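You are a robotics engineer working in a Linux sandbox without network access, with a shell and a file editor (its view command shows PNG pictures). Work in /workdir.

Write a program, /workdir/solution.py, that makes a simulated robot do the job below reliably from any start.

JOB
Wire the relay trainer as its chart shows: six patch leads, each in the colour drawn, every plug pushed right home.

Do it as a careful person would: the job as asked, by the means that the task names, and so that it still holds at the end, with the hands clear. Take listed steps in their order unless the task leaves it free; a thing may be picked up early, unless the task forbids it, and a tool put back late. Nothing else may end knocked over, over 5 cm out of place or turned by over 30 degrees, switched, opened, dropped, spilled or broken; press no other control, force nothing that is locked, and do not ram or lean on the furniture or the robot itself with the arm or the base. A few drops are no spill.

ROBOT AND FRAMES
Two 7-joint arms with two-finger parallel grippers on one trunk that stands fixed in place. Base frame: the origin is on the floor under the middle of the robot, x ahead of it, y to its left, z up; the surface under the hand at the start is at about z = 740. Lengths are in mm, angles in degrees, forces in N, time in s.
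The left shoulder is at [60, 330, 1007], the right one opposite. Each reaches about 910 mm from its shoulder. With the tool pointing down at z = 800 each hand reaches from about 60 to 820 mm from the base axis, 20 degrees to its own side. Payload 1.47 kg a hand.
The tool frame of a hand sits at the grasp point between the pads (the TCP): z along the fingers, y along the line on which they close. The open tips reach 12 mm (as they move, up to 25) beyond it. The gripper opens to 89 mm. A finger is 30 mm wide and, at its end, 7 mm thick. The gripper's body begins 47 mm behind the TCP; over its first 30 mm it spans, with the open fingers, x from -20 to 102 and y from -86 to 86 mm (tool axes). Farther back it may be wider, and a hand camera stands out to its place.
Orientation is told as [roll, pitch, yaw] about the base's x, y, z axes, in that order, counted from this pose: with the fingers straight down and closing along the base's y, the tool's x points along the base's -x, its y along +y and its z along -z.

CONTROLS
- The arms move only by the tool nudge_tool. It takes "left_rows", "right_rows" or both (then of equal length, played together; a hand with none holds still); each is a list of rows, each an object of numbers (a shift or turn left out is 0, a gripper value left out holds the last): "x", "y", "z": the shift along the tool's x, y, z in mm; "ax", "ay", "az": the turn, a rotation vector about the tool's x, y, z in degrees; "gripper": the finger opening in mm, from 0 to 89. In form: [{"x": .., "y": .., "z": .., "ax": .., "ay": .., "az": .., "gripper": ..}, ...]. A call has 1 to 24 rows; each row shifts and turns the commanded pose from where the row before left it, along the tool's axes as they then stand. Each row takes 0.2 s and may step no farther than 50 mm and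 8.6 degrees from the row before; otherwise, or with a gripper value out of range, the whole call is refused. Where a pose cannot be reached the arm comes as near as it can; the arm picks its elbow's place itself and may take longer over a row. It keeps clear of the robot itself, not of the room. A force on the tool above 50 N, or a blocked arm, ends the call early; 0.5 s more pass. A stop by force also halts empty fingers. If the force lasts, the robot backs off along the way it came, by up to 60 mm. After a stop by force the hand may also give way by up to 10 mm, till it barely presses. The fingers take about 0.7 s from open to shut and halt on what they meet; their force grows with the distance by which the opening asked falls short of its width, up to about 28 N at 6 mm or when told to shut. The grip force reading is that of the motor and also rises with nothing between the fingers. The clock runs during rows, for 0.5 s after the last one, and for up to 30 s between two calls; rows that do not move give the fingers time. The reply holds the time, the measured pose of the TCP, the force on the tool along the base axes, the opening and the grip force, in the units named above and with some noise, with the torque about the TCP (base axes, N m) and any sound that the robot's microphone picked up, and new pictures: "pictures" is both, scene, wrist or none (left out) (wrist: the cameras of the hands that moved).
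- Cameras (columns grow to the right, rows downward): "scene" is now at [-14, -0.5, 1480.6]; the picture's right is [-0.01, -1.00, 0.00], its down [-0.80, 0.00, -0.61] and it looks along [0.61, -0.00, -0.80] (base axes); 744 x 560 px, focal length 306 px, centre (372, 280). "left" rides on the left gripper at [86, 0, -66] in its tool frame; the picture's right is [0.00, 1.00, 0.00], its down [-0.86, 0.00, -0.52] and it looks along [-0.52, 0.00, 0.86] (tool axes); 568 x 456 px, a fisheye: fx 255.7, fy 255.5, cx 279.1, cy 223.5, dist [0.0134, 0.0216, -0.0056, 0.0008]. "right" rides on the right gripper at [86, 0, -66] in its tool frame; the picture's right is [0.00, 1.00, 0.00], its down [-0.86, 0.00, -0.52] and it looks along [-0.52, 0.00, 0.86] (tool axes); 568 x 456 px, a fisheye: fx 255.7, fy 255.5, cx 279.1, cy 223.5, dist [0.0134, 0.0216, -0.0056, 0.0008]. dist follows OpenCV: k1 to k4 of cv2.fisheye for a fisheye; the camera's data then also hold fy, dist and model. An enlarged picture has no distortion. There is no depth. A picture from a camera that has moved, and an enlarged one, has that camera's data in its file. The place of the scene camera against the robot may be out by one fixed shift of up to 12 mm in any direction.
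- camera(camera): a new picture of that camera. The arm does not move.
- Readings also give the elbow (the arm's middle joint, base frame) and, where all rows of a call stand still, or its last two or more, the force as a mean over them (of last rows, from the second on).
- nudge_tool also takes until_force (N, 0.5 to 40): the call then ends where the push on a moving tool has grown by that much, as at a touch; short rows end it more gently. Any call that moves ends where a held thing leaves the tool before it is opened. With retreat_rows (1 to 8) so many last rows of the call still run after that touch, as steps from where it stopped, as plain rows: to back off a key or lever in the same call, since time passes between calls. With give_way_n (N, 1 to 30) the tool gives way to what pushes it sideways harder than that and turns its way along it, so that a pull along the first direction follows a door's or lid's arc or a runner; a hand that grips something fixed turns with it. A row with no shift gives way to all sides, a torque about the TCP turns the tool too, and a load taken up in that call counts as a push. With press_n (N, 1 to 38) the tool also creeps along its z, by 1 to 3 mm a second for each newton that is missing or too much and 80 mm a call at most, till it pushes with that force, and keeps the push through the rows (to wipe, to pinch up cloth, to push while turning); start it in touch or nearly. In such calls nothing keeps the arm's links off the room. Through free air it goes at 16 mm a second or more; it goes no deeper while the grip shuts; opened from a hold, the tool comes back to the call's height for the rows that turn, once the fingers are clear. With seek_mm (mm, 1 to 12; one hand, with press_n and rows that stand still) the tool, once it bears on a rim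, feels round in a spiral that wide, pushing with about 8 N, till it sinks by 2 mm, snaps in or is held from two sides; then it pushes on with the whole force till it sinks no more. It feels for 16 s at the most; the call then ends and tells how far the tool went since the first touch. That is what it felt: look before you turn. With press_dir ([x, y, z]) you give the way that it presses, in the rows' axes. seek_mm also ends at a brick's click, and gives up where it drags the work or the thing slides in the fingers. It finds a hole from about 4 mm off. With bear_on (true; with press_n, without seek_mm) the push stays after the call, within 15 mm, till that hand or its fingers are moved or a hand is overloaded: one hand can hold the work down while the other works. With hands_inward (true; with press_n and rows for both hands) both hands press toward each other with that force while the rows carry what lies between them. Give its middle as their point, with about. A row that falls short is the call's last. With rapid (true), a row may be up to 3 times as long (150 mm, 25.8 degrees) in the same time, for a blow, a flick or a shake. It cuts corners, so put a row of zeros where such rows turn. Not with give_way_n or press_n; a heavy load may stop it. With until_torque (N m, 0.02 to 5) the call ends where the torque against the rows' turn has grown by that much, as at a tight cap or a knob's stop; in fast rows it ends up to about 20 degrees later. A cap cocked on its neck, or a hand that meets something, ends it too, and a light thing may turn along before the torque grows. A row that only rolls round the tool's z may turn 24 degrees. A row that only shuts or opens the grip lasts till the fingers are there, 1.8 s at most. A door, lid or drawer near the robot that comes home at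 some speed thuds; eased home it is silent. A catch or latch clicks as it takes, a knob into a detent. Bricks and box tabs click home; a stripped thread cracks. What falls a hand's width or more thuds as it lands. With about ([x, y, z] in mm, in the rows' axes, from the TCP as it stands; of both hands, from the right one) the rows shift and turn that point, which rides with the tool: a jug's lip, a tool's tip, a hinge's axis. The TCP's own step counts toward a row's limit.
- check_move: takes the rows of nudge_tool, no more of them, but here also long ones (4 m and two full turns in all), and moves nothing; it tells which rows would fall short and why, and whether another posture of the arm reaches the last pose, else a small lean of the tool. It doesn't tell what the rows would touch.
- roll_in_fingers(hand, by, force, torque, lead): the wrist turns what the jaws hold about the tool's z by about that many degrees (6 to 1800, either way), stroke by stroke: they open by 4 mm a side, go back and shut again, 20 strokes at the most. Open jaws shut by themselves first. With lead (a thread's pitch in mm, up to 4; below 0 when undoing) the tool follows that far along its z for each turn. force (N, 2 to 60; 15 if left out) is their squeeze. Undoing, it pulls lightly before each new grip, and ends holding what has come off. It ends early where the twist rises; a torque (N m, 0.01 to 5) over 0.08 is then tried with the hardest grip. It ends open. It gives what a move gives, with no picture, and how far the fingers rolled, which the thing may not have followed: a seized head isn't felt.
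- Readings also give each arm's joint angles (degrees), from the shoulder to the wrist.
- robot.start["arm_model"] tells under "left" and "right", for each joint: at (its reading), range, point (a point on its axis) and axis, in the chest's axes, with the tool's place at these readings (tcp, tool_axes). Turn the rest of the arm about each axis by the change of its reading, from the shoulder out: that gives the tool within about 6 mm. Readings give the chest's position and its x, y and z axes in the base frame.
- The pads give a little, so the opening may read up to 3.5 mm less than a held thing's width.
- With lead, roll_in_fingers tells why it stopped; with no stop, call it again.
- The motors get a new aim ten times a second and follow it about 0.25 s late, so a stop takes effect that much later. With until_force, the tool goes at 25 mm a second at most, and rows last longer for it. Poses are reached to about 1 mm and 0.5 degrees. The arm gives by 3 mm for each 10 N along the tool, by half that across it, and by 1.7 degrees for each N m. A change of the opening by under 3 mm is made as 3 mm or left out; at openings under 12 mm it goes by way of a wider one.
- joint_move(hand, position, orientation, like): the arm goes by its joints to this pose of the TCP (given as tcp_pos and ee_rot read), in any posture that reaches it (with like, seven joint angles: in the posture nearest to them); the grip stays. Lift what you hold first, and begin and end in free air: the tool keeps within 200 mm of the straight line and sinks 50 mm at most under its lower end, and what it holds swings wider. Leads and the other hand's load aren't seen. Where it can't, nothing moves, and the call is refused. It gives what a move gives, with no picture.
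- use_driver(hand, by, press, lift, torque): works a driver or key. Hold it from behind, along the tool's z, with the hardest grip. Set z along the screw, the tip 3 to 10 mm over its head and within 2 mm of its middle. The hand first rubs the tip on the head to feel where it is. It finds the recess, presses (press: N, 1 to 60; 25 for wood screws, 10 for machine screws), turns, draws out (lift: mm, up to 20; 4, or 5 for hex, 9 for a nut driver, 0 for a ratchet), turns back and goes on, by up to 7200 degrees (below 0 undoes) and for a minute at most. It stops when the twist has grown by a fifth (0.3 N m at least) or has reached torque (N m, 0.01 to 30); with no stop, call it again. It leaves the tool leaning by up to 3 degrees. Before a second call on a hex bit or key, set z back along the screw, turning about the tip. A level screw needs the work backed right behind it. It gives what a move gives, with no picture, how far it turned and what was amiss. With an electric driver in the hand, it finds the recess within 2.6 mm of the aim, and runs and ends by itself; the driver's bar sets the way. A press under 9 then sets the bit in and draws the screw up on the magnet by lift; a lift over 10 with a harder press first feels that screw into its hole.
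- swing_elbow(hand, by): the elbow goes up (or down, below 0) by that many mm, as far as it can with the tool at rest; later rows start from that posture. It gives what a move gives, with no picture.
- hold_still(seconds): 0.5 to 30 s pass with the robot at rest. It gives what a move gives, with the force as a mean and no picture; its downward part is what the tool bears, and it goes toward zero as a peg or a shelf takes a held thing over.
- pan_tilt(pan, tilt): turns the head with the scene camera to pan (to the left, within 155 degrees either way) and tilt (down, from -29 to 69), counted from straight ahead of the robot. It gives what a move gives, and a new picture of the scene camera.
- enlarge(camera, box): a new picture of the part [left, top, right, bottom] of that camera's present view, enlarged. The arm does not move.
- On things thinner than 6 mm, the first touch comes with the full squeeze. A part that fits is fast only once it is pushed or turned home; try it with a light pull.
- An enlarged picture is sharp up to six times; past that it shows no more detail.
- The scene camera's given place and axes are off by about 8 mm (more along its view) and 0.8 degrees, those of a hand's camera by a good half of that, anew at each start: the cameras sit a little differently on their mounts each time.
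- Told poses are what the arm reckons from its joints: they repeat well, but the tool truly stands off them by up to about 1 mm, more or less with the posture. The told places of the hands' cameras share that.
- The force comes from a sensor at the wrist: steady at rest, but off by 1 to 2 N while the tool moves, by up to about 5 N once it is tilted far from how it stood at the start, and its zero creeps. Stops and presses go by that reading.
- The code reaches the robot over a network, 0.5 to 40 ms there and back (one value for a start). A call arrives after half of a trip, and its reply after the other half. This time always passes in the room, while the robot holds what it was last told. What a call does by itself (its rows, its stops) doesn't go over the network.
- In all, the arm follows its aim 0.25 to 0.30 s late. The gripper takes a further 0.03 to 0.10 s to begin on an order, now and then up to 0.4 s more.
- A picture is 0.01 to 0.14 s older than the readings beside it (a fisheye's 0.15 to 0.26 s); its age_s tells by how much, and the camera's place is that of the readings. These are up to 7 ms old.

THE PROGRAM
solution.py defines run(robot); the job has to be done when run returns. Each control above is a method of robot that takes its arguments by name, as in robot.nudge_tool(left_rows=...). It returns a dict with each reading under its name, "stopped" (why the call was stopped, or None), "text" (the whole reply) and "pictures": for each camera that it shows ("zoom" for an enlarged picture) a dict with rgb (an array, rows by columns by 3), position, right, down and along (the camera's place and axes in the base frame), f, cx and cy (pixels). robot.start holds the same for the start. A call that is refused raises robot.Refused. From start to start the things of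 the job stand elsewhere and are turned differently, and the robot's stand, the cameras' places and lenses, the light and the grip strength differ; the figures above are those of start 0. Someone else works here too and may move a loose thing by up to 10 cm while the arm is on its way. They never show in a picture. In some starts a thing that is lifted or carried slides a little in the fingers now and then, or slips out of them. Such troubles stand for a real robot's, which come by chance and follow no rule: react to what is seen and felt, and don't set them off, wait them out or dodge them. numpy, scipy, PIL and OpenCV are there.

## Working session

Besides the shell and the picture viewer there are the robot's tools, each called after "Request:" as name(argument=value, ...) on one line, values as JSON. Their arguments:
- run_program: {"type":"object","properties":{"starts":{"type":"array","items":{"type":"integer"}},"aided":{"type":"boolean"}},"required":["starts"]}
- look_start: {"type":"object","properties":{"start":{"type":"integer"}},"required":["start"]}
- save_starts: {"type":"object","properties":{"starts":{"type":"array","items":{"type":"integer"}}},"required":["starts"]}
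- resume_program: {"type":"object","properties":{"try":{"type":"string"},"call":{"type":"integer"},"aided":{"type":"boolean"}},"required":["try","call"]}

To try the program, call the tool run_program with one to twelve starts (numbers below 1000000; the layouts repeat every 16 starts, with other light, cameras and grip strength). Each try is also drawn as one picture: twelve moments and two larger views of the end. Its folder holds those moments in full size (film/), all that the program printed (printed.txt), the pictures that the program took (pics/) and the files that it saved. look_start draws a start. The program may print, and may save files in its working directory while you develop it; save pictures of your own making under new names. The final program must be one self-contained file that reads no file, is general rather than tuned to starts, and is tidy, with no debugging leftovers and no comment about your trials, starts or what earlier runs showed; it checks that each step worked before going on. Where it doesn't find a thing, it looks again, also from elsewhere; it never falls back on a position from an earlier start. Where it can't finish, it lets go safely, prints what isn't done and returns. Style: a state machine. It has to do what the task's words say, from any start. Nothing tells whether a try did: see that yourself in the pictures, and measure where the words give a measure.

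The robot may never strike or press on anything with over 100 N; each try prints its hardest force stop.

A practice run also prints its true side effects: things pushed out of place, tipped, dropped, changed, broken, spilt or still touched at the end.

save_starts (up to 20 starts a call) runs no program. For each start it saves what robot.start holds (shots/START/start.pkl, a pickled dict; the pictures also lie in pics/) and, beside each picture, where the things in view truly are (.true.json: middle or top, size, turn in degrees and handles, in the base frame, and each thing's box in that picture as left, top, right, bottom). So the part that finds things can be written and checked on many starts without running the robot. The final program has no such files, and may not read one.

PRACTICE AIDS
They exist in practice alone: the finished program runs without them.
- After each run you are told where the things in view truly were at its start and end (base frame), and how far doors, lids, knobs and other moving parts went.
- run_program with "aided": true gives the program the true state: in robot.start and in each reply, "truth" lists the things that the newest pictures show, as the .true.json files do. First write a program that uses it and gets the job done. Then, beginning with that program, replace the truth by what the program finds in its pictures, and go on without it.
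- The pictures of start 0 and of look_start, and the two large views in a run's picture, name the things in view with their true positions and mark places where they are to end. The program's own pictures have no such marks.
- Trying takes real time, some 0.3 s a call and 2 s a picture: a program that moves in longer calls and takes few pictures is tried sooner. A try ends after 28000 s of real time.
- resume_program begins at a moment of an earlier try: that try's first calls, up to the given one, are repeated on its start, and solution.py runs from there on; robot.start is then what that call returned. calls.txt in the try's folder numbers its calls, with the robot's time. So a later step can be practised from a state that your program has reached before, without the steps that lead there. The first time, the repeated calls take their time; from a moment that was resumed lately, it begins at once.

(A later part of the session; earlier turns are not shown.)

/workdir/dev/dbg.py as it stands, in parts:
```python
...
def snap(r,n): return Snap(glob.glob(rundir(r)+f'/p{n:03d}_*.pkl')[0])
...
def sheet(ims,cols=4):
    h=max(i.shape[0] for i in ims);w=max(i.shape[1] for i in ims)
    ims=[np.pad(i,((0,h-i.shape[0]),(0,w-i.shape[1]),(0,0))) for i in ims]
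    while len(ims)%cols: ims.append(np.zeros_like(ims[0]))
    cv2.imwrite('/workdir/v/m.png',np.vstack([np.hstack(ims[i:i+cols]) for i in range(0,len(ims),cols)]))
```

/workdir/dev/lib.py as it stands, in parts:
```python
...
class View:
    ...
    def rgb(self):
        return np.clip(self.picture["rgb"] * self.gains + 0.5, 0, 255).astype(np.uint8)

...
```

```bash
cd /workdir/dev; cat src/6_plan.py
```

```text
# ---------------------------------------------------------------- the bench, and plans on it

@dataclass(eq=False)
class Plug:
    colour: str
    rod: Rod
    mate: "Plug" = None
    socket: str = None
    home: bool = False
    disturbed: bool = False  # it may have moved since it was last seen
    put_off: int = 0


@dataclass(frozen=True)
class Style:
    """A way to pinch a lying plug with a corner of the pads. The hand leans over its camera's side,
    which is the cord's unless flipped, rolls round the plug and is skewed against it."""
    lean: float
    roll: float = 0
    skew: float = 0
    flip: bool = False

    @property
    def fit_to_plug_in(self):
        return not self.flip and 18 <= self.lean <= 28 and abs(self.roll) <= 6 and abs(self.skew) <= 30

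    @property
    def opening(self):
        return 22 + 0.45 * abs(self.skew)

    @property
    def sweep(self):
        """The fingers' outline as they close."""
        return np.concatenate([finger_points(opening) for opening in np.linspace(13, self.opening, 3)])

    @property
    def cost(self):
        if self.fit_to_plug_in:
            return abs(self.lean - 20) / 6 + abs(self.roll) / 3 + abs(self.skew) / 12
        return 14 + abs(self.lean) / 20 + abs(self.roll) / 4 + abs(self.skew) / 15


STYLES = [Style(*values) for values in itertools.chain(
    itertools.product((20, 26), (0, -6, 6), (0, -15, 15, -30, 30)),
    itertools.product((0, -12, 12, -24, 32, -36), (0, -8, 8, -15, 15), (0, -20, 20, -40, 40), (False, True)))]
CORD_STYLES = [Style(*values) for values in itertools.product((0, 12, -15, -30), (0, -15, 15, -30, 30),
                                                              (0, -30, 30), (False, True))]
# In the tool's frame: a plug that is pinched by its body, and one whose shoulder the fingers bear on.
USUAL_HOLD = Rod(np.array([-31.5, 0, 35]), direction(180, 20))
PUSHING_HOLD = Rod(FINGER_EDGE + SHOULDER * USUAL_HOLD.axis, USUAL_HOLD.axis)
LEAST_LEAN = 14.5  # of a held plug towards the fingertips; with less, the wrist would come too near the table


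@dataclass
class Pinch:
    """A style applied to a plug: the tool's pose, the way in, and how the plug will be held.
    Applied to a cord, the real plug lies `overhang` ahead of the held one."""
    style: Style
    pose: Frame
    inwards: np.ndarray
    depth: float
    held: Rod
    overhang: float = 0.0

    @property
    def deep_enough(self):
        return self.depth > (4.2 if self.style.fit_to_plug_in else 1.5)

    @property
    def ready(self):
        return self.pose.shifted(-19 * self.inwards)

    @property
    def hover(self):
        return self.ready.shifted(65 * UP)


def make_pinch(rod, style, relief):
    ahead = -rod.axis if style.flip else rod.axis
    above = unit(UP - ahead * ahead[2])
    upright = (turn(above * style.skew) @ turn(ahead * style.roll)
               @ np.c_[-ahead, np.cross(above, ahead), -above])
    axes, inwards = upright @ turn([0, -style.lean, 0]), upright[:, 2]
    side, slope = (1 if style.lean >= 0 else -1), np.tan(np.radians(max(abs(style.lean), 1)))
    overlap = min(15, BODY_RADIUS * (1 / slope - slope) / 2)
    pivot = rod.middle - side * (14.5 - overlap) * ahead
    corner = pivot + side * overlap * upright[:, 0] + BODY_RADIUS * inwards
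    pose = Frame(corner - axes @ [15 * side, 0, 25], axes)
    blocked = max(0, -relief.gap(pose.out(style.sweep)).min()) / max(-inwards[2], 0.3)
    pose = pose.shifted(-blocked * inwards)
    turned = turn(above * style.skew)
    aligned = Rod(pivot + turned @ (rod.tip - pivot), turned @ rod.axis)
    return Pinch(style, pose, inwards, BODY_RADIUS - blocked, aligned.into(pose))


def plumb_pose(held, heading, tip):
    """The tool's pose, pointing to that azimuth, at which the held plug hangs plumb with its tip there."""
    axes = tool_axes(heading, 70)
    axes = Rotation.align_vectors([-UP], [axes @ held.axis])[0].as_matrix() @ axes
    return Frame(tip - axes @ held.tip, axes)


def way_out(pose, drop):
    """Poses by which open fingers leave a standing plug: down off its cord, back from under it, and up."""
    lowered = pose.shifted(-drop * UP)
    back = lowered.shifted(-90 * pose.axes[:, 2])
    return [lowered, back, back.shifted((50 + drop) * UP)]


def lying_pose(held, rod):
    """The tool's pose at which the held plug lies about as the rod does, with the fingers no lower."""
    lean = np.clip(np.degrees(np.arctan(held.axis[2] / -held.axis[0])), -40, 28)
    axes = tool_axes(0, -lean)
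    axes = turn(UP * (azimuth_of(rod.axis) - azimuth_of(axes @ held.axis))) @ axes
    pose = Frame(rod.middle - axes @ held.middle, axes)
    lowest = pose.out(np.concatenate([finger_points(13), held.rings(PROFILE[1:10])]))[:, 2].min()
    return pose.shifted((rod.middle[2] - BODY_RADIUS - lowest) * UP)


def under_the_hand(heading, way):
    """A cost for a cord that leaves a socket this way while the fingers point to that azimuth."""
    return max(45 - abs((azimuth_of(way) - heading) % 360 - 180), 0) / 12


class Bench:
    """What is known of the things on the table."""

    def __init__(self):
        self.panel = None
        self.chart = None
        self.plugs = []

    @property
    def table(self):
        return NOMINAL_TABLE if self.panel is None else self.panel.origin[2] + TABLE_LEVEL

    def floor_of(self, socket):
        return self.panel.out(SOCKETS[socket] + COLLAR_FLOOR * UP)

    def seated(self, socket):
        return Rod(self.floor_of(socket) - PIN_END * UP, -UP)

    def filled(self):
        return [plug.socket for plug in self.plugs if plug.socket]

    def loose(self, colour=None):
        return [plug for plug in self.plugs if not plug.socket and colour in (None, plug.colour)]

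    def other_leads(self, plug):
        """Points along the other loose plugs and the cords behind them."""
        return np.reshape([other.rod.at(np.arange(0.0, 230, 5)) for other in self.loose()
                           if other not in (plug, plug.mate)], (-1, 3))

    def crossed(self, plug):
        """Whether another lead lies across the cord behind the plug, and would be lifted with it."""
        return np.any(distance(plug.rod.at(np.arange(TAIL, 190, 5))[:, None], self.other_leads(plug)) < 15)

    def block(self, block):
        return self.panel.out(box_points(block[0:2], block[2:4], (PANEL_LEVEL, block[4]), 20))

    def chart_slices(self):
        """The chart's stand as upright blocks, each with its top."""
        for low, high in itertools.pairwise(range(-200, 121, 20)):
            face = self.chart.out([[low, -200, 0], [low, 200, 0]])
            yield (np.concatenate([face, face + 200 * direction(self.chart.yaw)]),
                   self.chart.out([high, 0, 0])[2])

    def relief(self, margin, arcs=False, without=()):
        """Heights of things widened by the margin, and with `arcs` of the cords over the sockets."""
        relief = Relief(self.table)
        if self.panel is not None:
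            for block in TRAINER_BLOCKS:
                relief.add(self.block(block), self.panel.origin[2] + block[4], margin)
        if self.chart is not None:
            for points, top in self.chart_slices():
                relief.add(points, top, margin + 12)
        for plug in self.plugs:
            if plug in without:
                continue
            if plug.socket:
                for along, radius in [(TAIL + 35, 16)] if arcs else [(SHOULDER, BODY_RADIUS), (TAIL + 5, 3.5)]:
                    top = self.seated(plug.socket).at(along)
                    relief.add(top, top[2], margin + radius)
            else:
                ends = plug.rod.at(np.array([5, TAIL - 5]))
                relief.add(ends, ends[:, 2].max() + BODY_RADIUS, margin + BODY_RADIUS - 2)
        return relief

    def not_leads(self, view):
        """A mask of the picture's coloured things that are no loose leads."""
        things = [self.block(block) for block in TRAINER_BLOCKS[3:]]
        things += [Rod(self.floor_of(name), UP).rings([(0, 11.5)]) for name in ("+1", "+2", "-1", "-2")]
        things += [self.seated(name).rings([(PIN_END, 10), (SHOULDER + 6, 10)]) for name in self.filled()]
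        things += [self.chart.out(grid(np.arange(x, x + 41, 20), np.arange(y, y + 51, 25)).reshape(-1, 3))
                   for x in range(-195, 60, 40) for y in range(-200, 200, 50)]
        mask = np.zeros(view.rgb.shape[:2], np.uint8)
        for points in things:
            if view.frame.into(points)[:, 2].min() > 5:
                pixels = np.clip(view.project(points), -5000, 5000).astype(np.int32)
                cv2.fillConvexPoly(mask, cv2.convexHull(pixels), 1)
        return mask

    def table_grid(self, view, middle, reach):
        """Points 1 mm apart at the height of a lying plug, and where the view shows them freely."""
        points = grid(span(reach[0], 1.0), span(reach[1], 1.0)) + [*middle[:2], self.table + BODY_RADIUS]
        return points, view.shows(points) & (view.sample(points, self.not_leads(view)) == 0)

    def sight_plugs(self, view, colour, middle, reach):
        """The loose plugs of a colour that the view shows round a place, taken to lie flat."""
        rods = []
        for rod in spot_plugs(view, colour, *self.table_grid(view, middle, reach)):
            eye, level = view.frame.origin, self.panel.origin[2] + PANEL_LEVEL + BODY_RADIUS
            on_panel = eye + (rod.middle - eye) * (level - eye[2]) / (rod.middle[2] - eye[2])
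            if np.all(np.abs(self.panel.into(on_panel)[:2]) < [110, 180]):
                rod = Rod.around(on_panel, rod.axis)
            rods += make_out_plugs(view, colour, rod)
        return distinct(rods)

    def cord_at(self, view, socket):
        """Whether the view shows a cord close round a socket, where a plug might trap it."""
        ring = np.array([[radius * direction(azimuth) for azimuth in range(0, 360, 4)] for radius in range(14, 18)])
        return np.sum(lead_tint(view.sample(self.floor_of(socket) + ring + UP)) > 0.3) > 5

    def clearance(self, hand, relief, margin, held=None, anchor=None, leash=np.inf):
        """A test of postures: the arm and what it holds keep off the relief, and the held plug's
        tail stays within `leash` of the anchor."""
        points = np.concatenate([finger_points(40), hand_points(40)]
                                + ([held.at(np.arange(0.0, 60, 10))] if held else []))

        def allowed(joints):
            positions, axes, _, _ = hand.arm.forward(joints)
            good = relief.gap(carried_along(positions, axes, points)).min(1) > margin
            if anchor is not None:
                good &= distance(positions + axes @ held.at(TAIL), anchor) < leash
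            return good & (hand.arm.link_gap(joints, relief) > margin)
        return allowed

    def pinches(self, hand, plug, rod, styles):
        """The ways in which this hand can pinch a plug lying there, as (cost, pinch, joints at hover)."""
        tight, wide = (self.relief(margin, without=[plug]) for margin in (1.5, 8))
        options = []
        for style in styles:
            pinch = make_pinch(rod, style, tight)
            body = pinch.pose.out(hand_points(style.opening))
            if pinch.deep_enough and tight.gap(body).min() > 4:
                snug = min(wide.gap(body).min() - 8, wide.gap(pinch.pose.out(finger_points(style.opening))).min() + 4)
                options.append((style.cost + 2.5 * (snug < 0), pinch))
        if not options:
            return []
        joints, index = hand.arm.postures([pinch.pose for _, pinch in options], hand.joints)
        if not len(index):
            return []
        hovers = [options[i][1].hover for i in index]
        raised, reached = hand.arm.solve(np.array([pose.origin for pose in hovers]),
                                         np.array([pose.axes for pose in hovers]), joints, rounds=10)
        good = reached & (hand.arm.link_gap(joints, wide) > 10) & (np.abs(raised - joints).max(1) < 45)
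        costs = hand.arm.strain(joints) + trip(hand.joints, raised)
        return sorted(((options[i][0] + cost, options[i][1], hover)
                       for i, cost, hover in zip(index[good], costs[good], raised[good])),
                      key=lambda option: option[0])

    def approaches(self, hand, plug, held, socket, trailing=None):
        """The ways in which this hand can put the held plug into the socket, as (cost, heading, joints).
        The back row is cheaper, so that it is filled while the front row is free. The hand had better
        not lie over a cord that is `trailing` from there to a place."""
        tight, wide = (self.relief(margin, arcs=margin > 5, without=[plug]) for margin in (2, 6))
        points = np.concatenate([hand_points(24), finger_points(24) + [3, 0, 0]])
        options = []
        for heading in self.panel.yaw + np.arange(-60, 61, 5):
            pose = plumb_pose(held, heading, self.seated(socket).tip + 2 * UP)
            if tight.gap(pose.out(points)).min() > 0:
                cost = (abs(heading - self.panel.yaw) / 30 + min(100 * np.mean(wide.gap(pose.out(points)) < 0), 3)
                        - SOCKETS[socket][0] / 15)
                if trailing is not None:
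                    cost += under_the_hand(heading, trailing - pose.origin)
                options.append((cost, heading, pose))
        if not options:
            return []
        joints, index = hand.arm.postures([pose for *_, pose in options], hand.joints)
        if not len(index):
            return []
        gaps = hand.arm.link_gap(joints, wide)
        good, costs = gaps > 8, hand.arm.strain(joints) + trip(hand.joints, joints) + np.maximum(20 - gaps, 0) / 10
        return sorted(((options[i][0] + cost, options[i][1], posture)
                       for i, cost, posture in zip(index[good], costs[good], joints[good])),
                      key=lambda option: option[0])

    def lookouts(self, point, aside):
        """Poses from which the hand camera, `aside` of a point, has it in the free half of its picture."""
        poses = []
        for height, side in itertools.product((250, 310), range(0, 360, 45)):
            axes = tool_axes(side, 17 - np.degrees(np.arctan(aside @ direction(side) / height)))
            poses.append(Frame(np.r_[(point + aside)[:2], self.table + height] - axes @ HAND_CAMERA, axes))
        return poses

    def room_round(self, point):
        """How far a point is from the trainer's walls."""
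        return np.linalg.norm(np.maximum(np.abs(self.panel.into(point)[:2]) - [110, 180], 0))

    def landings(self, hand, plug, socket, heading, last):
        """Places in front of the trainer for the mate of a plug that goes into the socket, as (cost, rod).
        Taking the mate on to the `last` socket twists the cord, and a cord that is twisted by more than
        half a turn does not stand as an arch but coils down on other sockets."""
        floor, others = self.floor_of(socket), self.other_leads(plug)
        onwards = azimuth_of(SOCKETS[last] - SOCKETS[socket]) % 360
        options = []
        for reach, bearing in lattice(range(200, 301, 20), range(100, 261, 10)):
            way = direction(self.panel.yaw + bearing)
            rod = Rod(np.r_[(floor + reach * way)[:2], self.table + BODY_RADIUS], way)
            room = distance(others, rod.middle).min(initial=self.room_round(rod.middle))
            beyond = [(120 - room) / 15, (NEAREST_PLACE - rod.middle[0]) / 8, (abs(rod.tip[1]) - 380) / 40,
                      (distance(rod.tip[:2], hand.arm.pivots[0, :2]) - 540) / 25, (abs(bearing - 180) - 50) / 30,
                      (abs(2 * onwards - bearing - 180) - 150) / 10]
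            options.append((np.maximum(beyond, 0).sum() + abs(reach - 260) / 100 + under_the_hand(heading, way), rod))
        return options

    def hoist_way(self, start, goal):
        """Where a lead that is lifted at `start` should hang on its way round the trainer to the goal.
        For each point of the way there are choices, the best first."""
        x, y, _ = self.panel.into(start)
        if x < -170:
            way = [[[min(x, -200), y, 0]]]
        else:
            y = np.sign(y) * np.clip(abs(y), 290, 380)
            way = [[[along, y, 0] for along in np.arange(min(x, 100), -200, -60)], [[-190, np.sign(y) * 270, 0]]]
        return [self.panel.out(choices) for choices in way] + [[goal]]

    def hanging_poses(self, places, camera_sides):
        """Poses of the tool at which the held lead hangs free over one of the places."""
        return [Frame(np.r_[(place - HANG_AHEAD * direction(side))[:2], self.table + HANG_HEIGHT], tool_axes(side, 15))
                for place in places for side in camera_sides]

    def resting_places(self, plug, socket, now):
        """Open places for a plug, the best first. Its cord, coming from the socket, would turn
        it with the pin pointing away."""
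        goal, crowded = self.floor_of(socket), self.relief(25, arcs=True, without=[plug])
        options = []
        for x, y, azimuth in lattice(range(-280, 81, 30), range(-360, 361, 30), range(0, 360, 30)):
            rod = Rod.around(self.panel.out([x, y, TABLE_LEVEL + BODY_RADIUS]), direction(azimuth))
            if (rod.middle[0] > NEAREST_PLACE and distance(rod.at(TAIL), goal) < SLACK_SPAN
                    and crowded.gap(rod.at(np.arange(-5.0, 90, 10))).min() > 0):
                options.append((distance(rod.middle, now.middle) / 200 + (1 - rod.axis @ now.axis) / 2
                                + 1 - rod.axis @ unit((rod.middle - goal) * [1, 1, 0])
                                + max(0, 150 - self.room_round(rod.middle)) / 40
                                + max(0, rod.middle[0] - 680) / 25, rod))
        return [rod for _, rod in sorted(options, key=lambda option: option[0])]
```

```bash
cd /workdir/dev; cat src/4_arm.py src/0_head.py; ls /workdir/runs/029_start94 | head -30; ls /workdir/runs/029_start94/film; cat crop.py
```

```text
# ---------------------------------------------------------------- the arm and what is in its way

def box_points(xs, ys, zs, step):
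    """Points on the faces of a box."""
    ticks = [np.linspace(a, b, max(2, int(np.ceil(abs(b - a) / step)) + 1)) for a, b in (xs, ys, zs)]
    points = np.stack(np.meshgrid(*ticks, indexing="ij"), -1)
    on_face = np.ones(points.shape[:3], bool)
    on_face[1:-1, 1:-1, 1:-1] = False
    return points[on_face]


def finger_points(opening):
    """The outline of both fingers in the tool's frame."""
    half = opening / 2
    finger = np.concatenate([box_points((-15, 15), (half, half + 7), (15, 25), 7.5),
                             box_points((-15, 15), (half, half + 14), (-20, 14), 10)])
    return np.concatenate([finger, finger * [1, -1, 1]])


def hand_points(opening):
    """The outline of the gripper behind its fingers, with the camera, in the tool's frame."""
    half = opening / 2
    link = np.linspace([7, half + 14, -20], [7, half + 52, -45], 6)
    side = np.concatenate([box_points((-13, 13), (half, half + 18), (-47, -25), 11),
                           link, link * [-1, 1, 1]])
    return np.concatenate([side, side * [1, -1, 1],
                           box_points((-22, 31), (-52, 52), (-77, -47), 13),
                           box_points((-37, 37), (-50, 50), (-160, -77), 25),
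                           box_points((-57, -33), (-17, 17), (-121, -83), 17),
                           box_points((70, 104), (-18, 18), (-107, -66), 12),
                           box_points((104, 116), (-18, 18), (-100, -80), 12),
                           box_points((-38, 38), (-38, 38), (-290, -160), 40)])


class Relief:
    """A height map of what the arm must keep off."""
    STEP = 2.0
    CORNER = np.array([0.0, -900.0])

    def __init__(self, level):
        self.heights = np.full((650, 900), level, np.float32)

    def cells(self, points):
        cells = np.rint((points[..., :2] - self.CORNER) / self.STEP).astype(int)
        return np.clip(cells, 0, np.array(self.heights.shape) - 1)

    def add(self, points, top, margin):
        """Raise the map to `top` under the points' convex hull, widened by the margin."""
        angles = np.linspace(0, 360, 12, endpoint=False)
        rim = np.reshape(points, (-1, 1, 3)) + margin * np.array([direction(a) for a in angles])
        cells = self.cells(rim.reshape(-1, 3))
        low, high = cells.min(0), cells.max(0) + 1
        mask = np.zeros(high - low, np.uint8)
        cv2.fillConvexPoly(mask, cv2.convexHull((cells - low)[:, ::-1].astype(np.int32)), 1)
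        part = self.heights[low[0]:high[0], low[1]:high[1]]
        part[mask > 0] = np.maximum(part[mask > 0], top)

    def gap(self, points):
        """How high each point is above the map."""
        cells = self.cells(points)
        return points[..., 2] - self.heights[cells[..., 0], cells[..., 1]]


def carried_along(positions, axes, points):
    """Points of the tool's frame at many poses of the tool."""
    return positions[:, None] + points @ np.swapaxes(axes, 1, 2)


class Arm:
    """The kinematics of one arm, for many sets of joint angles at once."""
    LINK_RADIUS = 52.0
    WRIST_HALF_WIDTH = 45.0

    def __init__(self, start, side):
        model = start["arm_model"][side]
        chest = Frame(np.array(start["chest position"]), np.array(start["chest axes"]).T)
        self.zero, self.limits = np.array(model["at"]), np.array(model["range"]).T
        self.pivots = chest.out(model["point"])
        self.hinges = unit(np.array(model["axis"]) @ chest.axes.T)
        u, _, vt = np.linalg.svd(chest.axes @ np.array(model["tool_axes"]).T)
        self.tool = Frame(chest.out(model["tcp"]), u @ vt)
        self.sign = 1 if side == "left" else -1

    def forward(self, joints):
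        """The tool's positions and axes, and the joints' pivots and hinges."""
        joints = np.atleast_2d(joints)
        axes, shift = np.tile(np.eye(3), (len(joints), 1, 1)), np.zeros((len(joints), 3))
        pivots, hinges = [], []
        for pivot, hinge, angles in zip(self.pivots, self.hinges, (joints - self.zero).T):
            pivots.append(axes @ pivot + shift)
            hinges.append(axes @ hinge)
            axes = axes @ turn(angles[:, None] * hinge)
            shift = pivots[-1] - axes @ pivot
        return (axes @ self.tool.origin + shift, axes @ self.tool.axes,
                np.stack(pivots, 1), np.stack(hinges, 1))

    def pose(self, joints):
        positions, axes, _, _ = self.forward(joints)
        return Frame(positions[0], axes[0])

    def solve(self, positions, axes, seeds, rounds=36):
        """Joint angles for these poses, each from its seed, and whether each pose is reached."""
        joints = np.array(np.atleast_2d(seeds), float)
        low, high = self.limits[0] + 6, self.limits[1] - 6
        low[3] = 36  # short of the stretched elbow
        for count in range(rounds):
            now, now_axes, pivots, hinges = self.forward(joints)
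            miss = np.c_[(positions - now) / 250, np.radians(turn_of(axes @ np.swapaxes(now_axes, 1, 2)))]
            columns = np.concatenate([np.cross(hinges, now[:, None] - pivots) / 250, hinges], -1)
            jacobian = np.swapaxes(columns, 1, 2)
            wish = 0.01 * (np.maximum(low + 12 - joints, 0) - np.maximum(joints - high + 12, 0))
            wish[:, 2] -= 0.002 * joints[:, 2]
            wish *= count < rounds - 10
            push = np.linalg.solve(jacobian @ columns + 2e-3 * np.eye(6),
                                   miss[..., None] - jacobian @ wish[..., None])
            step = (columns @ push)[..., 0] + wish
            step *= np.minimum(1, 0.4 / (np.abs(step).max(1, keepdims=True) + 1e-9))
            joints = np.clip(joints + np.degrees(step), low, high)
        return joints, np.linalg.norm(miss, axis=1) < 1e-3

    def postures(self, poses, present):
        """Joint angles that reach these poses, from several seeds, and the index of each one's pose."""
        wrists = [(60, -130), (60, 0), (60, 130), (-50, 0)]
        index = np.repeat(np.arange(len(poses)), len(wrists) + 1)
        seeds = []
        for pose in poses:
            bearing = -self.sign * azimuth_of(pose.origin - self.pivots[0])
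            seeds += [present] + [[bearing, 25, 0, 115, 0, bend, spin] for bend, spin in wrists]
        joints, reached = self.solve(np.array([pose.origin for pose in poses])[index],
                                     np.array([pose.axes for pose in poses])[index], seeds)
        return joints[reached], index[reached]

    def strain(self, joints):
        """A cost that grows near the joints' limits, the stretched elbow and a wound-up wrist."""
        room = np.minimum(joints - self.limits[0], self.limits[1] - joints)
        return (np.maximum(18 - room, 0).sum(1) / 6 + np.maximum(65 - joints[:, 3], 0) / 10
                + np.abs(joints[:, [2, 4, 6]]) @ [1 / 60, 1 / 90, 1 / 180])

    def link_gap(self, joints, relief):
        """How far the forearm and the wrist stay above the map."""
        _, _, pivots, hinges = self.forward(joints)
        wrist = pivots[:, 5:6] + self.WRIST_HALF_WIDTH * hinges[:, 5:6] * [[-1], [1]]
        spine = np.concatenate([np.linspace(pivots[:, 3], pivots[:, 4], 7, axis=1), wrist, pivots[:, 6:]], 1)
        skin = [-UP] + [direction(a, -35) for a in range(0, 360, 60)]
        return relief.gap(spine[:, :, None] + self.LINK_RADIUS * np.array(skin)).min((1, 2))

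    def route(self, start, goal, allowed, stray, depth=2):
        """Postures to pass by straight moves of the joints, up to the goal, or None. `allowed`
        judges postures; `stray` is how far the tool may leave the straight line."""
        count = int(np.clip(np.abs(goal - start).max() / 3, 8, 40))
        way = np.linspace(start, goal, count)
        positions = self.forward(way)[0]
        line = np.linspace(positions[0], positions[-1], count)
        sinks = positions[:, 2].min() < line[:, 2].min() - 35
        if not sinks and distance(positions, line).max() < stray and allowed(way[1:-1]).all():
            return [goal]
        if depth == 0:
            return None
        halfway = (start + goal) / 2
        vias = line.mean(0) + np.array([[0, 0, 0], [0, 0, 25], [0, 0, 55], [-60, 0, 30], [0, 0, 100],
                                        [-80, 0, 80], [0, 0, 170]])
        joints, reached = self.solve(vias, self.pose(halfway).axes, [halfway] * len(vias), rounds=20)
        for via in joints[reached & allowed(joints)]:
            first = self.route(start, via, allowed, stray, depth - 1)
            second = first and self.route(via, goal, allowed, stray, depth - 1)
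            if second:
                return first + second
        return None


def trip(start, goals):
    """A cost for the way from one posture to others."""
    return np.abs(goals - start).max(-1) / 120

"""Wire the relay trainer as its chart shows.

The job is a state machine (class Job). It finds the trainer, reads the chart and then, plug by
plug, finds, picks, carries, starts and seats, checking each step before it goes on.
Lengths are in mm, angles in degrees, forces in N.
"""
import itertools
from dataclasses import dataclass
from functools import cached_property

import cv2
import numpy as np
from scipy.optimize import least_squares
from scipy.sparse import coo_matrix
from scipy.sparse.csgraph import dijkstra
from scipy.spatial.transform import Rotation

# The trainer, in its own frame: origin amid the panel at the height of the socket collars,
# x towards its back, y to its left.
SOCKETS = {
    "+1": (-8.9, 150.7), "+2": (-8.9, 105.7), "S3": (-8.9, 45.6), "A1": (-8.9, -11.4),
    "11": (-8.9, -55.2), "X1": (-8.9, -151.3),
    "-1": (-70.9, 150.7), "-2": (-70.9, 105.7), "S4": (-70.9, 45.6), "A2": (-70.9, -11.4),
    "12": (-70.9, -55.2), "14": (-70.9, -99.3), "X2": (-70.9, -151.3),
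}
SOCKETS = {name: np.array([x, y, 0.0]) for name, (x, y) in SOCKETS.items()}
COLLAR_RADIUS = 9.3
PANEL_LEVEL = -1.3
PANEL_COLOUR = np.array([1.0, 1.0, 1.1])
COLLAR_FLOOR = -0.8
TABLE_LEVEL = -46.3
TRAINER_BLOCKS = [  # x from, x to, y from, y to, top
    (-110, 110, -180, 180, PANEL_LEVEL),
    (43, 104, 90, 174, 33),      # supply
    (58, 92, 29, 63, 22),        # button
    (58, 94, -94, -16, 66),      # relay
    (58, 92, -168, -134, 22),    # lamp
]
NOMINAL_TABLE = 740.0
NEAREST_PLACE = 370.0  # no plug is laid down nearer to the robot
CHART_SCALE = 1.08
CHART_TILT = 22.0
SYMBOL_RADIUS = 12.5
LEAD_COUNT = 6

# A plug, by the distance from the tip of its pin.
PIN_END, BODY_MIDDLE, SHOULDER, TAIL = 16.0, 31.5, 47.5, 59.0
PINCHED_AT = 38.0
BODY_RADIUS = 6.5
PROFILE = np.array([  # distance, radius
    (-0.01, 0), (0, 1.2), (1.5, 2), (16.2, 2), (16.21, 5.45), (18.5, 6.5), (45.1, 6.5), (48.1, 4.1),
    (48.11, 3.3), (59, 2.85), (59.01, 1.75), (75, 1.75), (75.01, 0)])
PART_ENDS = [16.205, 48.105, 59.005]       # between pin, body, sleeve and cord
PART_COLOURED = np.array([0, 1, 0, 1, 0])  # these four, and the background
CORD_SPAN = 310.0   # how far apart the two tails of a lead may be held,
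SLACK_SPAN = 245.0  # and how far before one drags the other
HANG_HEIGHT = 445.0  # of the tool over the table, for a lead to hang free,
HANG_AHEAD = 50.0    # and how far to the camera's side it then hangs
COLOURS = ("red", "yellow", "blue")

# In the tool's frame: the camera, and the place on the fingers' lower edge that pushes a plug home.
HAND_CAMERA = np.array([86.0, 0, -66])
FINGER_EDGE = np.array([-15.0, 0, 16])
# For the left hand, over the panel: the tool's place, the camera's side and the pitch.
CALIBRATION_POSES = [((-50, 110, 135), -90, 0), ((-130, 120, 140), 0, 0), ((-130, 0, 150), 0, 0),
                     ((-20, 60, 130), 180, 0), ((-70, 20, 95), -25, 65), ((-110, 130, 95), -15, 65)]
# Where the pin feels for a bore: along the fingers and across them.
PECKS = [(0, 0), (-2.6, 0), (2.6, 0), (-1.3, 2.3), (1.3, -2.3), (1.3, 2.3), (-1.3, -2.3), (-5, 0), (5, 0)]
# How the fingers leave a seated plug: how far they are lowered, their opening, and the pull that stops them.
WAYS_OUT = [(8, 24, 5), (16, 24, 6), (8, 32, 8), (0, 17, 10), (16, 32, 12)]

UP = np.array([0.0, 0.0, 1.0])
TOOL_DOWN = np.diag([-1.0, 1.0, -1.0])


# ---------------------------------------------------------------- geometry

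def unit(v):
    return v / np.maximum(np.linalg.norm(v, axis=-1, keepdims=True), 1e-9)


def distance(a, b):
    return np.linalg.norm(np.subtract(a, b), axis=-1)


def turn(rotvec):
    return Rotation.from_rotvec(rotvec, degrees=True).as_matrix()


def turn_of(matrix):
    return Rotation.from_matrix(matrix).as_rotvec(degrees=True)


def direction(azimuth, elevation=0.0):
    a, e = np.radians(azimuth), np.radians(elevation)
    return np.array([np.cos(a) * np.cos(e), np.sin(a) * np.cos(e), np.sin(e)])


def azimuth_of(v):
    return np.degrees(np.arctan2(v[1], v[0]))


def elevation_of(v):
    return np.degrees(np.arctan2(v[2], np.hypot(v[0], v[1])))


def tool_axes(camera_side, pitch):
    """Tool axes with the camera on that side (an azimuth) and the fingers raised towards it by
    `pitch` from straight down; below 0 the hand leans over the camera's side."""
    return turn(UP * (camera_side - 180)) @ TOOL_DOWN @ turn([0, pitch, 0])


def lattice(*ticks):
    """All combinations of these values, one to a row."""
    return np.stack(np.meshgrid(*ticks, indexing="ij"), -1).reshape(-1, len(ticks))


def grid(xs, ys):
    """Points (x, y, 0) with x along the rows and y along the columns."""
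    x, y = np.meshgrid(xs, ys, indexing="ij")
    return np.stack([x, y, np.zeros_like(x)], -1).astype(float)


@dataclass
class Frame:
    origin: np.ndarray
    axes: np.ndarray

    def out(self, points):
        return np.asarray(points, float) @ self.axes.T + self.origin

    def into(self, points):
        return (np.asarray(points, float) - self.origin) @ self.axes

    def shifted(self, by):
        return Frame(self.origin + by, self.axes)

    @property
    def yaw(self):
        return azimuth_of(self.axes[:, 1]) - 90


@dataclass
class Rod:
    """Where a plug is: the tip of its pin and the way that the pin points."""
    tip: np.ndarray
    axis: np.ndarray

    @staticmethod
    def around(middle, axis):
        return Rod(middle + BODY_MIDDLE * axis, axis)

    def at(self, along):
        return self.tip - np.multiply.outer(along, self.axis)

    @property
    def middle(self):
        return self.at(BODY_MIDDLE)

    def flipped(self):
        return Rod.around(self.middle, -self.axis)

    def out(self, frame):
        return Rod(frame.out(self.tip), frame.axes @ self.axis)

    def into(self, frame):
        return Rod(frame.into(self.tip), self.axis @ frame.axes)

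    def rings(self, profile, count=24):
        """Points on circles round the axis, given as (distance from the tip, radius)."""
        side = unit(np.cross(self.axis, np.eye(3)[np.argmin(np.abs(self.axis))]))
        angles = np.linspace(0, 2 * np.pi, count, endpoint=False)[:, None]
        circle = np.cos(angles) * side + np.sin(angles) * np.cross(self.axis, side)
        return np.concatenate([self.at(along) + radius * circle for along, radius in profile])

calls.txt
film
film.png
log.txt
p003_find_trainer.pkl
p006_calibrate.pkl
p009_calibrate.pkl
p012_calibrate.pkl
p015_calibrate.pkl
p019_calibrate.pkl
p022_calibrate.pkl
p026_calibrate.pkl
p029_calibrate.pkl
p032_calibrate.pkl
p035_calibrate.pkl
p038_calibrate.pkl
p041_calibrate.pkl
p044_read_chart.pkl
p045_read_chart.pkl
p046_read_chart.pkl
p047_find_leads.pkl
p048_find_leads.pkl
p049_find_leads.pkl
p052_reach_plug.pkl
p055_pinch_plug.pkl
p069_aim.pkl
p071_aim.pkl
p093_find_plug.pkl
p098_reach_plug.pkl
p101_pinch_plug.pkl
00_0s.png
01_69s.png
02_148s.png
03_233s.png
04_457s.png
05_701s.png
06_966s.png
07_1311s.png
08_1315s.png
09_1318s.png
10_1319s.png
11_1320s.png
from dbg import *
# crop.py cols size RUN:n:socket|x,y,z:half ...
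cols=int(sys.argv[1]); size=int(sys.argv[2]); ims=[]
for a in sys.argv[3:]:
    r,n,w,half=a.split(':'); s=snap(r,int(n)); v=s.view
    p=s.bench.floor_of(w)+20*UP if w in SOCKETS else (s.P.rod.middle if w=='P' else np.array(list(map(float,w.split(',')))))
    c=v.project(p); k=size/2/(float(half)*v.pixels_per_mm(p))
    im=cv2.warpAffine(v.rgb,np.c_[k*np.eye(2),size/2-k*c],(size,size),flags=cv2.INTER_CUBIC)[...,::-1].copy()
    cv2.putText(im,a,(3,14),0,.45,(0,255,0),1); ims.append(im)
sheet(ims,cols)
```

```bash
cd /workdir; ls runs/029_start94 | grep -E 'p(3[3-9]|4[0-2])'; cat dev/dbg.py; cat dev/debug.py; sed -n 360,392p runs/029_start94/calls.txt | cut -c1-200
```

```text
p334_find_plug.pkl
p339_reach_plug.pkl
p342_pinch_plug.pkl
p350_aim.pkl
p352_aim.pkl
p392_reach_plug.pkl
p395_reach_plug.pkl
p398_reach_plug.pkl
p401_reach_plug.pkl
p404_reach_plug.pkl
p409_reach_plug.pkl
p412_reach_plug.pkl
p416_reach_plug.pkl
p419_reach_plug.pkl
p422_reach_plug.pkl
p425_reach_plug.pkl
p428_reach_plug.pkl
import pickle,glob,time,sys,os
from lib import *
np.set_printoptions(precision=2,suppress=True,linewidth=180)
GAINS=pickle.load(open('/workdir/dev/gains.pkl','rb')) if os.path.exists('/workdir/dev/gains.pkl') else {}
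RUNS=[f'018_start{k}' for k in range(12)]+[f'020_start{k}' for k in (12,13,14,15,16,17,18,19,24,25,26,27)]
R22=sorted(os.path.basename(d) for d in glob.glob('/workdir/runs/022_start*'))
class Snap:
    def __init__(s,f):
        d=pickle.load(open(f,'rb')); s.__dict__.update(d); s.f=f
        cam=d['args'].get('camera','scene'); pic=list(d['reply']['pictures'].values())[0]
        s.tool=Frame(*d['poses'][cam]) if cam!='scene' else None
        g=(d.get('gains') or GAINS.get(f.split('/')[-2],{})).get(cam,np.ones(3))
        s.view=View(pic,np.eye(3),d['scene_error'],g) if cam=='scene' else View(pic,s.tool.axes,d['errors'][cam],g)
        s.bench=b=Bench(); b.panel=d['panel'] and Frame(*d['panel']); b.chart=d['chart'] and Frame(*d['chart'])
        b.plugs=[Plug(c,Rod(t,a),socket=k) for c,t,a,k in d['plugs']]
        for i,p in enumerate(b.plugs): p.mate=b.plugs[i^1]
        s.P=None if d['plug'] is None else b.plugs[d['plug']]
        s.H=d['held'] and Rod(*d['held'])
        T=d['reply'].get('truth') or []; s.T=T['things'] if isinstance(T,dict) else T
    def true(s,rod,colour=None):
        T=[t for t in s.T if t['name']==(colour or s.P.colour)+' plug']
        if not T: return None
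        t=min(T,key=lambda t:distance(t['centre'],rod.at(29.5))); return rod.at(29.5)-t['centre'],t.get('tilt')
def rundir(r): return sorted(glob.glob(f'/workdir/runs/{r}*'))[0]
def snap(r,n): return Snap(glob.glob(rundir(r)+f'/p{n:03d}_*.pkl')[0])
def snaps(r,state='',call=None):
    for f in sorted(glob.glob(rundir(r)+f'/p*_{state}*.pkl')):
        s=Snap(f)
        if call is None or s.call==call: yield s
def say(rod): return f'mid{rod.at(29.5)} az{azimuth_of(rod.axis):.1f} el{elevation_of(rod.axis):.1f}'
def overlay(view,rod,held=False,size=420,half=45,text=''):
    c=view.project(rod.middle); k=size/2/(half*view.pixels_per_mm(rod.middle))
    im=cv2.warpAffine(view.rgb,np.c_[k*np.eye(2),size/2-k*c],(size,size),flags=cv2.INTER_CUBIC)[...,::-1].copy()
    for p in (view.project(plug_edges(rod,view.frame.origin,held)[0])-c)*k+size/2: cv2.circle(im,(int(p[0]*8),int(p[1]*8)),8,(0,255,0),-1,cv2.LINE_AA,3)
    cv2.putText(im,text,(3,14),0,.45,(255,255,255),1)
    return im
def sheet(ims,cols=4):
    h=max(i.shape[0] for i in ims);w=max(i.shape[1] for i in ims)
    ims=[np.pad(i,((0,h-i.shape[0]),(0,w-i.shape[1]),(0,0))) for i in ims]
    while len(ims)%cols: ims.append(np.zeros_like(ims[0]))
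    cv2.imwrite('/workdir/v/m.png',np.vstack([np.hstack(ims[i:i+cols]) for i in range(0,len(ims),cols)]))


# ======================= development recorder (not part of the final program)
import pickle as _pk, time as _tm, functools as _ft, traceback as _tb, warnings as _w
_w.filterwarnings('ignore')
np.set_printoptions(precision=1, suppress=True, linewidth=200)
class _Rec:
    def __init__(s, r):
        s.r = r; s.start = r.start; s.Refused = r.Refused; s.n = 0; s.job = None; s.state = ''; s.truth = None; s.t = 0
    def __getattr__(s, name):
        def f(**k):
            s.n += 1
            try: rep = getattr(s.r, name)(**k)
            except s.r.Refused as e:
                print(f'   #{s.n} {name} REFUSED {str(e)[:200]} {np.array(k.get("position",0))} {np.array(k.get("like",0))}'); raise
            s.t = rep.get('time_s', s.t)
            h = k.get('hand') or ('left' if 'left_rows' in k else 'right' if 'right_rows' in k else None)
            if h:
                opt = {a: b for a, b in k.items() if a in ('until_force', 'press_n')}
                heard = [l for l in rep['text'].split('\n') if l.startswith('heard')]
                q = np.round(rep[h + '_joint angles']).astype(int).tolist() if name == 'joint_move' else ''
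                dq = int(np.abs(np.array(k['like']) - rep[h + '_joint angles']).max()) if 'like' in k else ''
                print(f"   #{s.n} {name[:5]} {h[0]} t{s.t:.0f} {rep[h+'_tcp_pos']} F{rep[h+'_force']} w{rep[h+'_gripper_width']} {'d%.1f' % (s.job.target[2] - s.job.held.out(Frame(np.array(rep[h+'_tcp_pos']), s.job.hand.pose.axes)).tip[2]) if s.state == 'start_plug' and s.job.held else ''} {opt or ''} {q} {dq} {heard or ''} {(rep['stopped'] or '')[:130]}")
            if rep.get('pictures'):
                s.truth = rep.get('truth')
                j = s.job; b = j.bench
                snap = dict(state=s.state, call=name, args=k, reply=rep, poses={h.side: (h.pose.origin, h.pose.axes) for h in j.hands}, errors={h.side: h.error for h in j.hands}, scene_error=j.scene_error, gains={'scene': j.scene_gains, **{h.side: h.gains for h in j.hands}},
                            panel=b.panel and (b.panel.origin, b.panel.axes), chart=b.chart and (b.chart.origin, b.chart.axes),
                            plugs=[(p.colour, p.rod.tip, p.rod.axis, p.socket) for p in b.plugs],
                            plug=b.plugs.index(j.plug) if j.plug in b.plugs else None, socket=j.socket,
                            held=j.held and (j.held.tip, j.held.axis), hand=j.hand and j.hand.side)
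                _pk.dump(snap, open(f'p{s.n:03d}_{s.state}.pkl', 'wb'))
            return rep
        return f
def _say(rod): return f'mid{rod.at(29.5)} az{azimuth_of(rod.axis):.0f} el{elevation_of(rod.axis):.0f}'
def _wrap(name):
    orig = getattr(Job, name)
    @_ft.wraps(orig)
    def g(self):
        R = self.robot; R.state = name; c0 = _tm.process_time()
        print(f'> {name}', (self.plug.colour, self.socket, _say(self.plug.rod)) if self.plug and name in ('find_plug', 'reach_plug', 'pinch_cord', 'pinch_plug', 'lay_aside') else '')
        nxt = orig(self)
        if name == 'hoist': print('   landing', _say(self.plug.mate.rod))
        if name == 'seat_plug': print('   home', self.socket, self.plug.home, 'bias', self.hand.bias)
        if name == 'calibrate': print('  err', [h.error.round(2).tolist() for h in self.hands], self.bench.panel.origin, self.bench.panel.yaw)
        if name == 'read_chart': print('  ', self.wiring, self.scene_error, self.bench.chart.origin, self.bench.chart.yaw)
        if name == 'find_leads': print('  ', '; '.join(p.colour[0] + _say(p.rod) for p in self.bench.plugs))
        if name in ('reach_plug', 'pinch_cord') and self.pinch: print('  ', self.pinch.style, f'depth {self.pinch.depth:.1f} over {self.pinch.overhang:.0f}')
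        if self.held and name in ('aim',): print('   held', self.held.tip, self.held.axis.round(3).tolist(), 'now', _say(self.held.out(self.hand.pose)), 'target', self.target)
        if R.truth and self.plug and name in ('find_plug', 'reach_plug', 'pinch_plug', 'aim'):
            ref = self.held.out(self.hand.pose).at(29.5) if self.held and name == 'aim' else self.plug.rod.at(29.5)
            T = R.truth['things'] if isinstance(R.truth, dict) else R.truth
            T = [t for t in T if t['name'] == self.plug.colour + ' plug']
            if T:
                t = min(T, key=lambda t: distance(t['centre'], ref)); print('   truth', t['centre'], t.get('tilt'), 'est-truth', ref - t['centre'])
        if _tm.process_time() - c0 > 4: print(f'   cpu {_tm.process_time() - c0:.0f}')
        return nxt
    setattr(Job, name, g)
for _n, _f in list(vars(Job).items()):
    if callable(_f) and _f.__code__.co_argcount == 1 and _n not in ('run', 'holding', 'scene_plugs', 'depth', 'open_tasks', 'sinks', 'push_home', 'set_down', 'not_home', 'let_go', 'clear_socket'): _wrap(_n)
_sb = Job.setback
def _setback(self, what):
    print('  !! setback', self.setbacks, what); _sb(self, what)
Job.setback = _setback
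Job.ROUNDS = 2
def _spy(name):
    orig = globals()[name]
    def g(*a, **k):
        r = orig(*a, **k); print(f'   {name} {_say(r[0])} share {r[1]:.2f}'); return r
    globals()[name] = g
_msp = measure_standing_plug
def measure_standing_plug(view, colour, rod):
    r = _msp(view, colour, rod); print('   standing', colour, rod.tip, np.round(r, 2).tolist()); return r
_spy('measure_lying_plug'); _spy('measure_held_plug')
def run(robot):
    import contextlib as _cl
    R = _Rec(robot); R.job = Job(R); t = _tm.time()
    with open('log.txt', 'w', buffering=1) as fh, _cl.redirect_stdout(fh):
        try: R.job.run()
        except Exception: print(_tb.format_exc())
        print('END calls', R.n, 'sim', R.t, 'real', round(_tm.time() - t))
    L = open('log.txt').read().split('\n')
    print('home', sum(p.home for p in R.job.bench.plugs), 'setbacks', sum('!! setback' in l for l in L), [l[:60] for l in L if l.startswith(('Not done', 'Trace', 'Put off'))])
_goto = Job.go_to
def _go_to(self, hand, *poses, **k):
    r = _goto(self, hand, *poses, **k)
    if self.robot.state == 'hoist':
        print('   hang', r, hand.pose.origin, self.socket, hand.joints.round())
    return r
Job.go_to = _go_to
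360 636.7 s nudge_tool
361 638.3 s nudge_tool
362 640.3 s nudge_tool
363 642.3 s nudge_tool
364 643.9 s nudge_tool
365 645.0 s nudge_tool
366 645.8 s nudge_tool
367 647.2 s nudge_tool
368 649.0 s nudge_tool
369 650.7 s nudge_tool
370 652.5 s nudge_tool
371 654.3 s nudge_tool
372 656.8 s nudge_tool
373 658.6 s nudge_tool
374 660.4 s nudge_tool
375 662.1 s nudge_tool
376 663.9 s nudge_tool
377 665.7 s nudge_tool
378 670.2 s nudge_tool
379 673.2 s nudge_tool
380 675.5 s joint_move
381 676.9 s joint_move
382 679.0 s joint_move
383 679.9 s joint_move
384 681.0 s joint_move
385 682.1 s joint_move
386 683.1 s joint_move
387 684.2 s joint_move
388 685.3 s hold_still
389 685.3 s camera
390 689.8 s joint_move
391 690.9 s hold_still
392 690.9 s camera
```

View /workdir/runs/029_start94/film/05_701s.png

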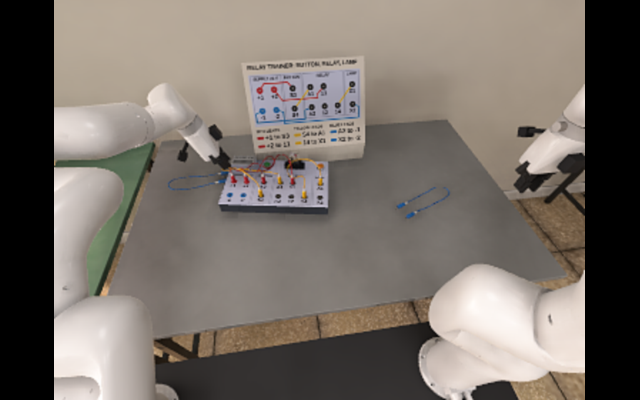

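```bash
cd /workdir/dev; cat > e50.py <<'E'
from dbg import *
ims=[]
for n in (350,392,395,401):
    s=snap('029_start94',n); ims.append(s.view.rgb[...,::-1].copy()); print(n,s.bench.panel.origin,s.bench.panel.yaw,s.tool.origin)
sheet(ims,2)
E
python e50.py
```

```text
350 [ 593.11 -147.48  785.89] -2.729539500462849 [ 455.  -258.3  860.7]
392 [ 593.78 -144.21  785.89] -2.645565469301374 [721.2 118.2 852.1]
395 [ 593.78 -144.21  785.89] -2.645565469301374 [728.4 147.5 851.9]
401 [ 593.78 -144.21  785.89] -2.645565469301374 [736.5 208.1 851.8]
```

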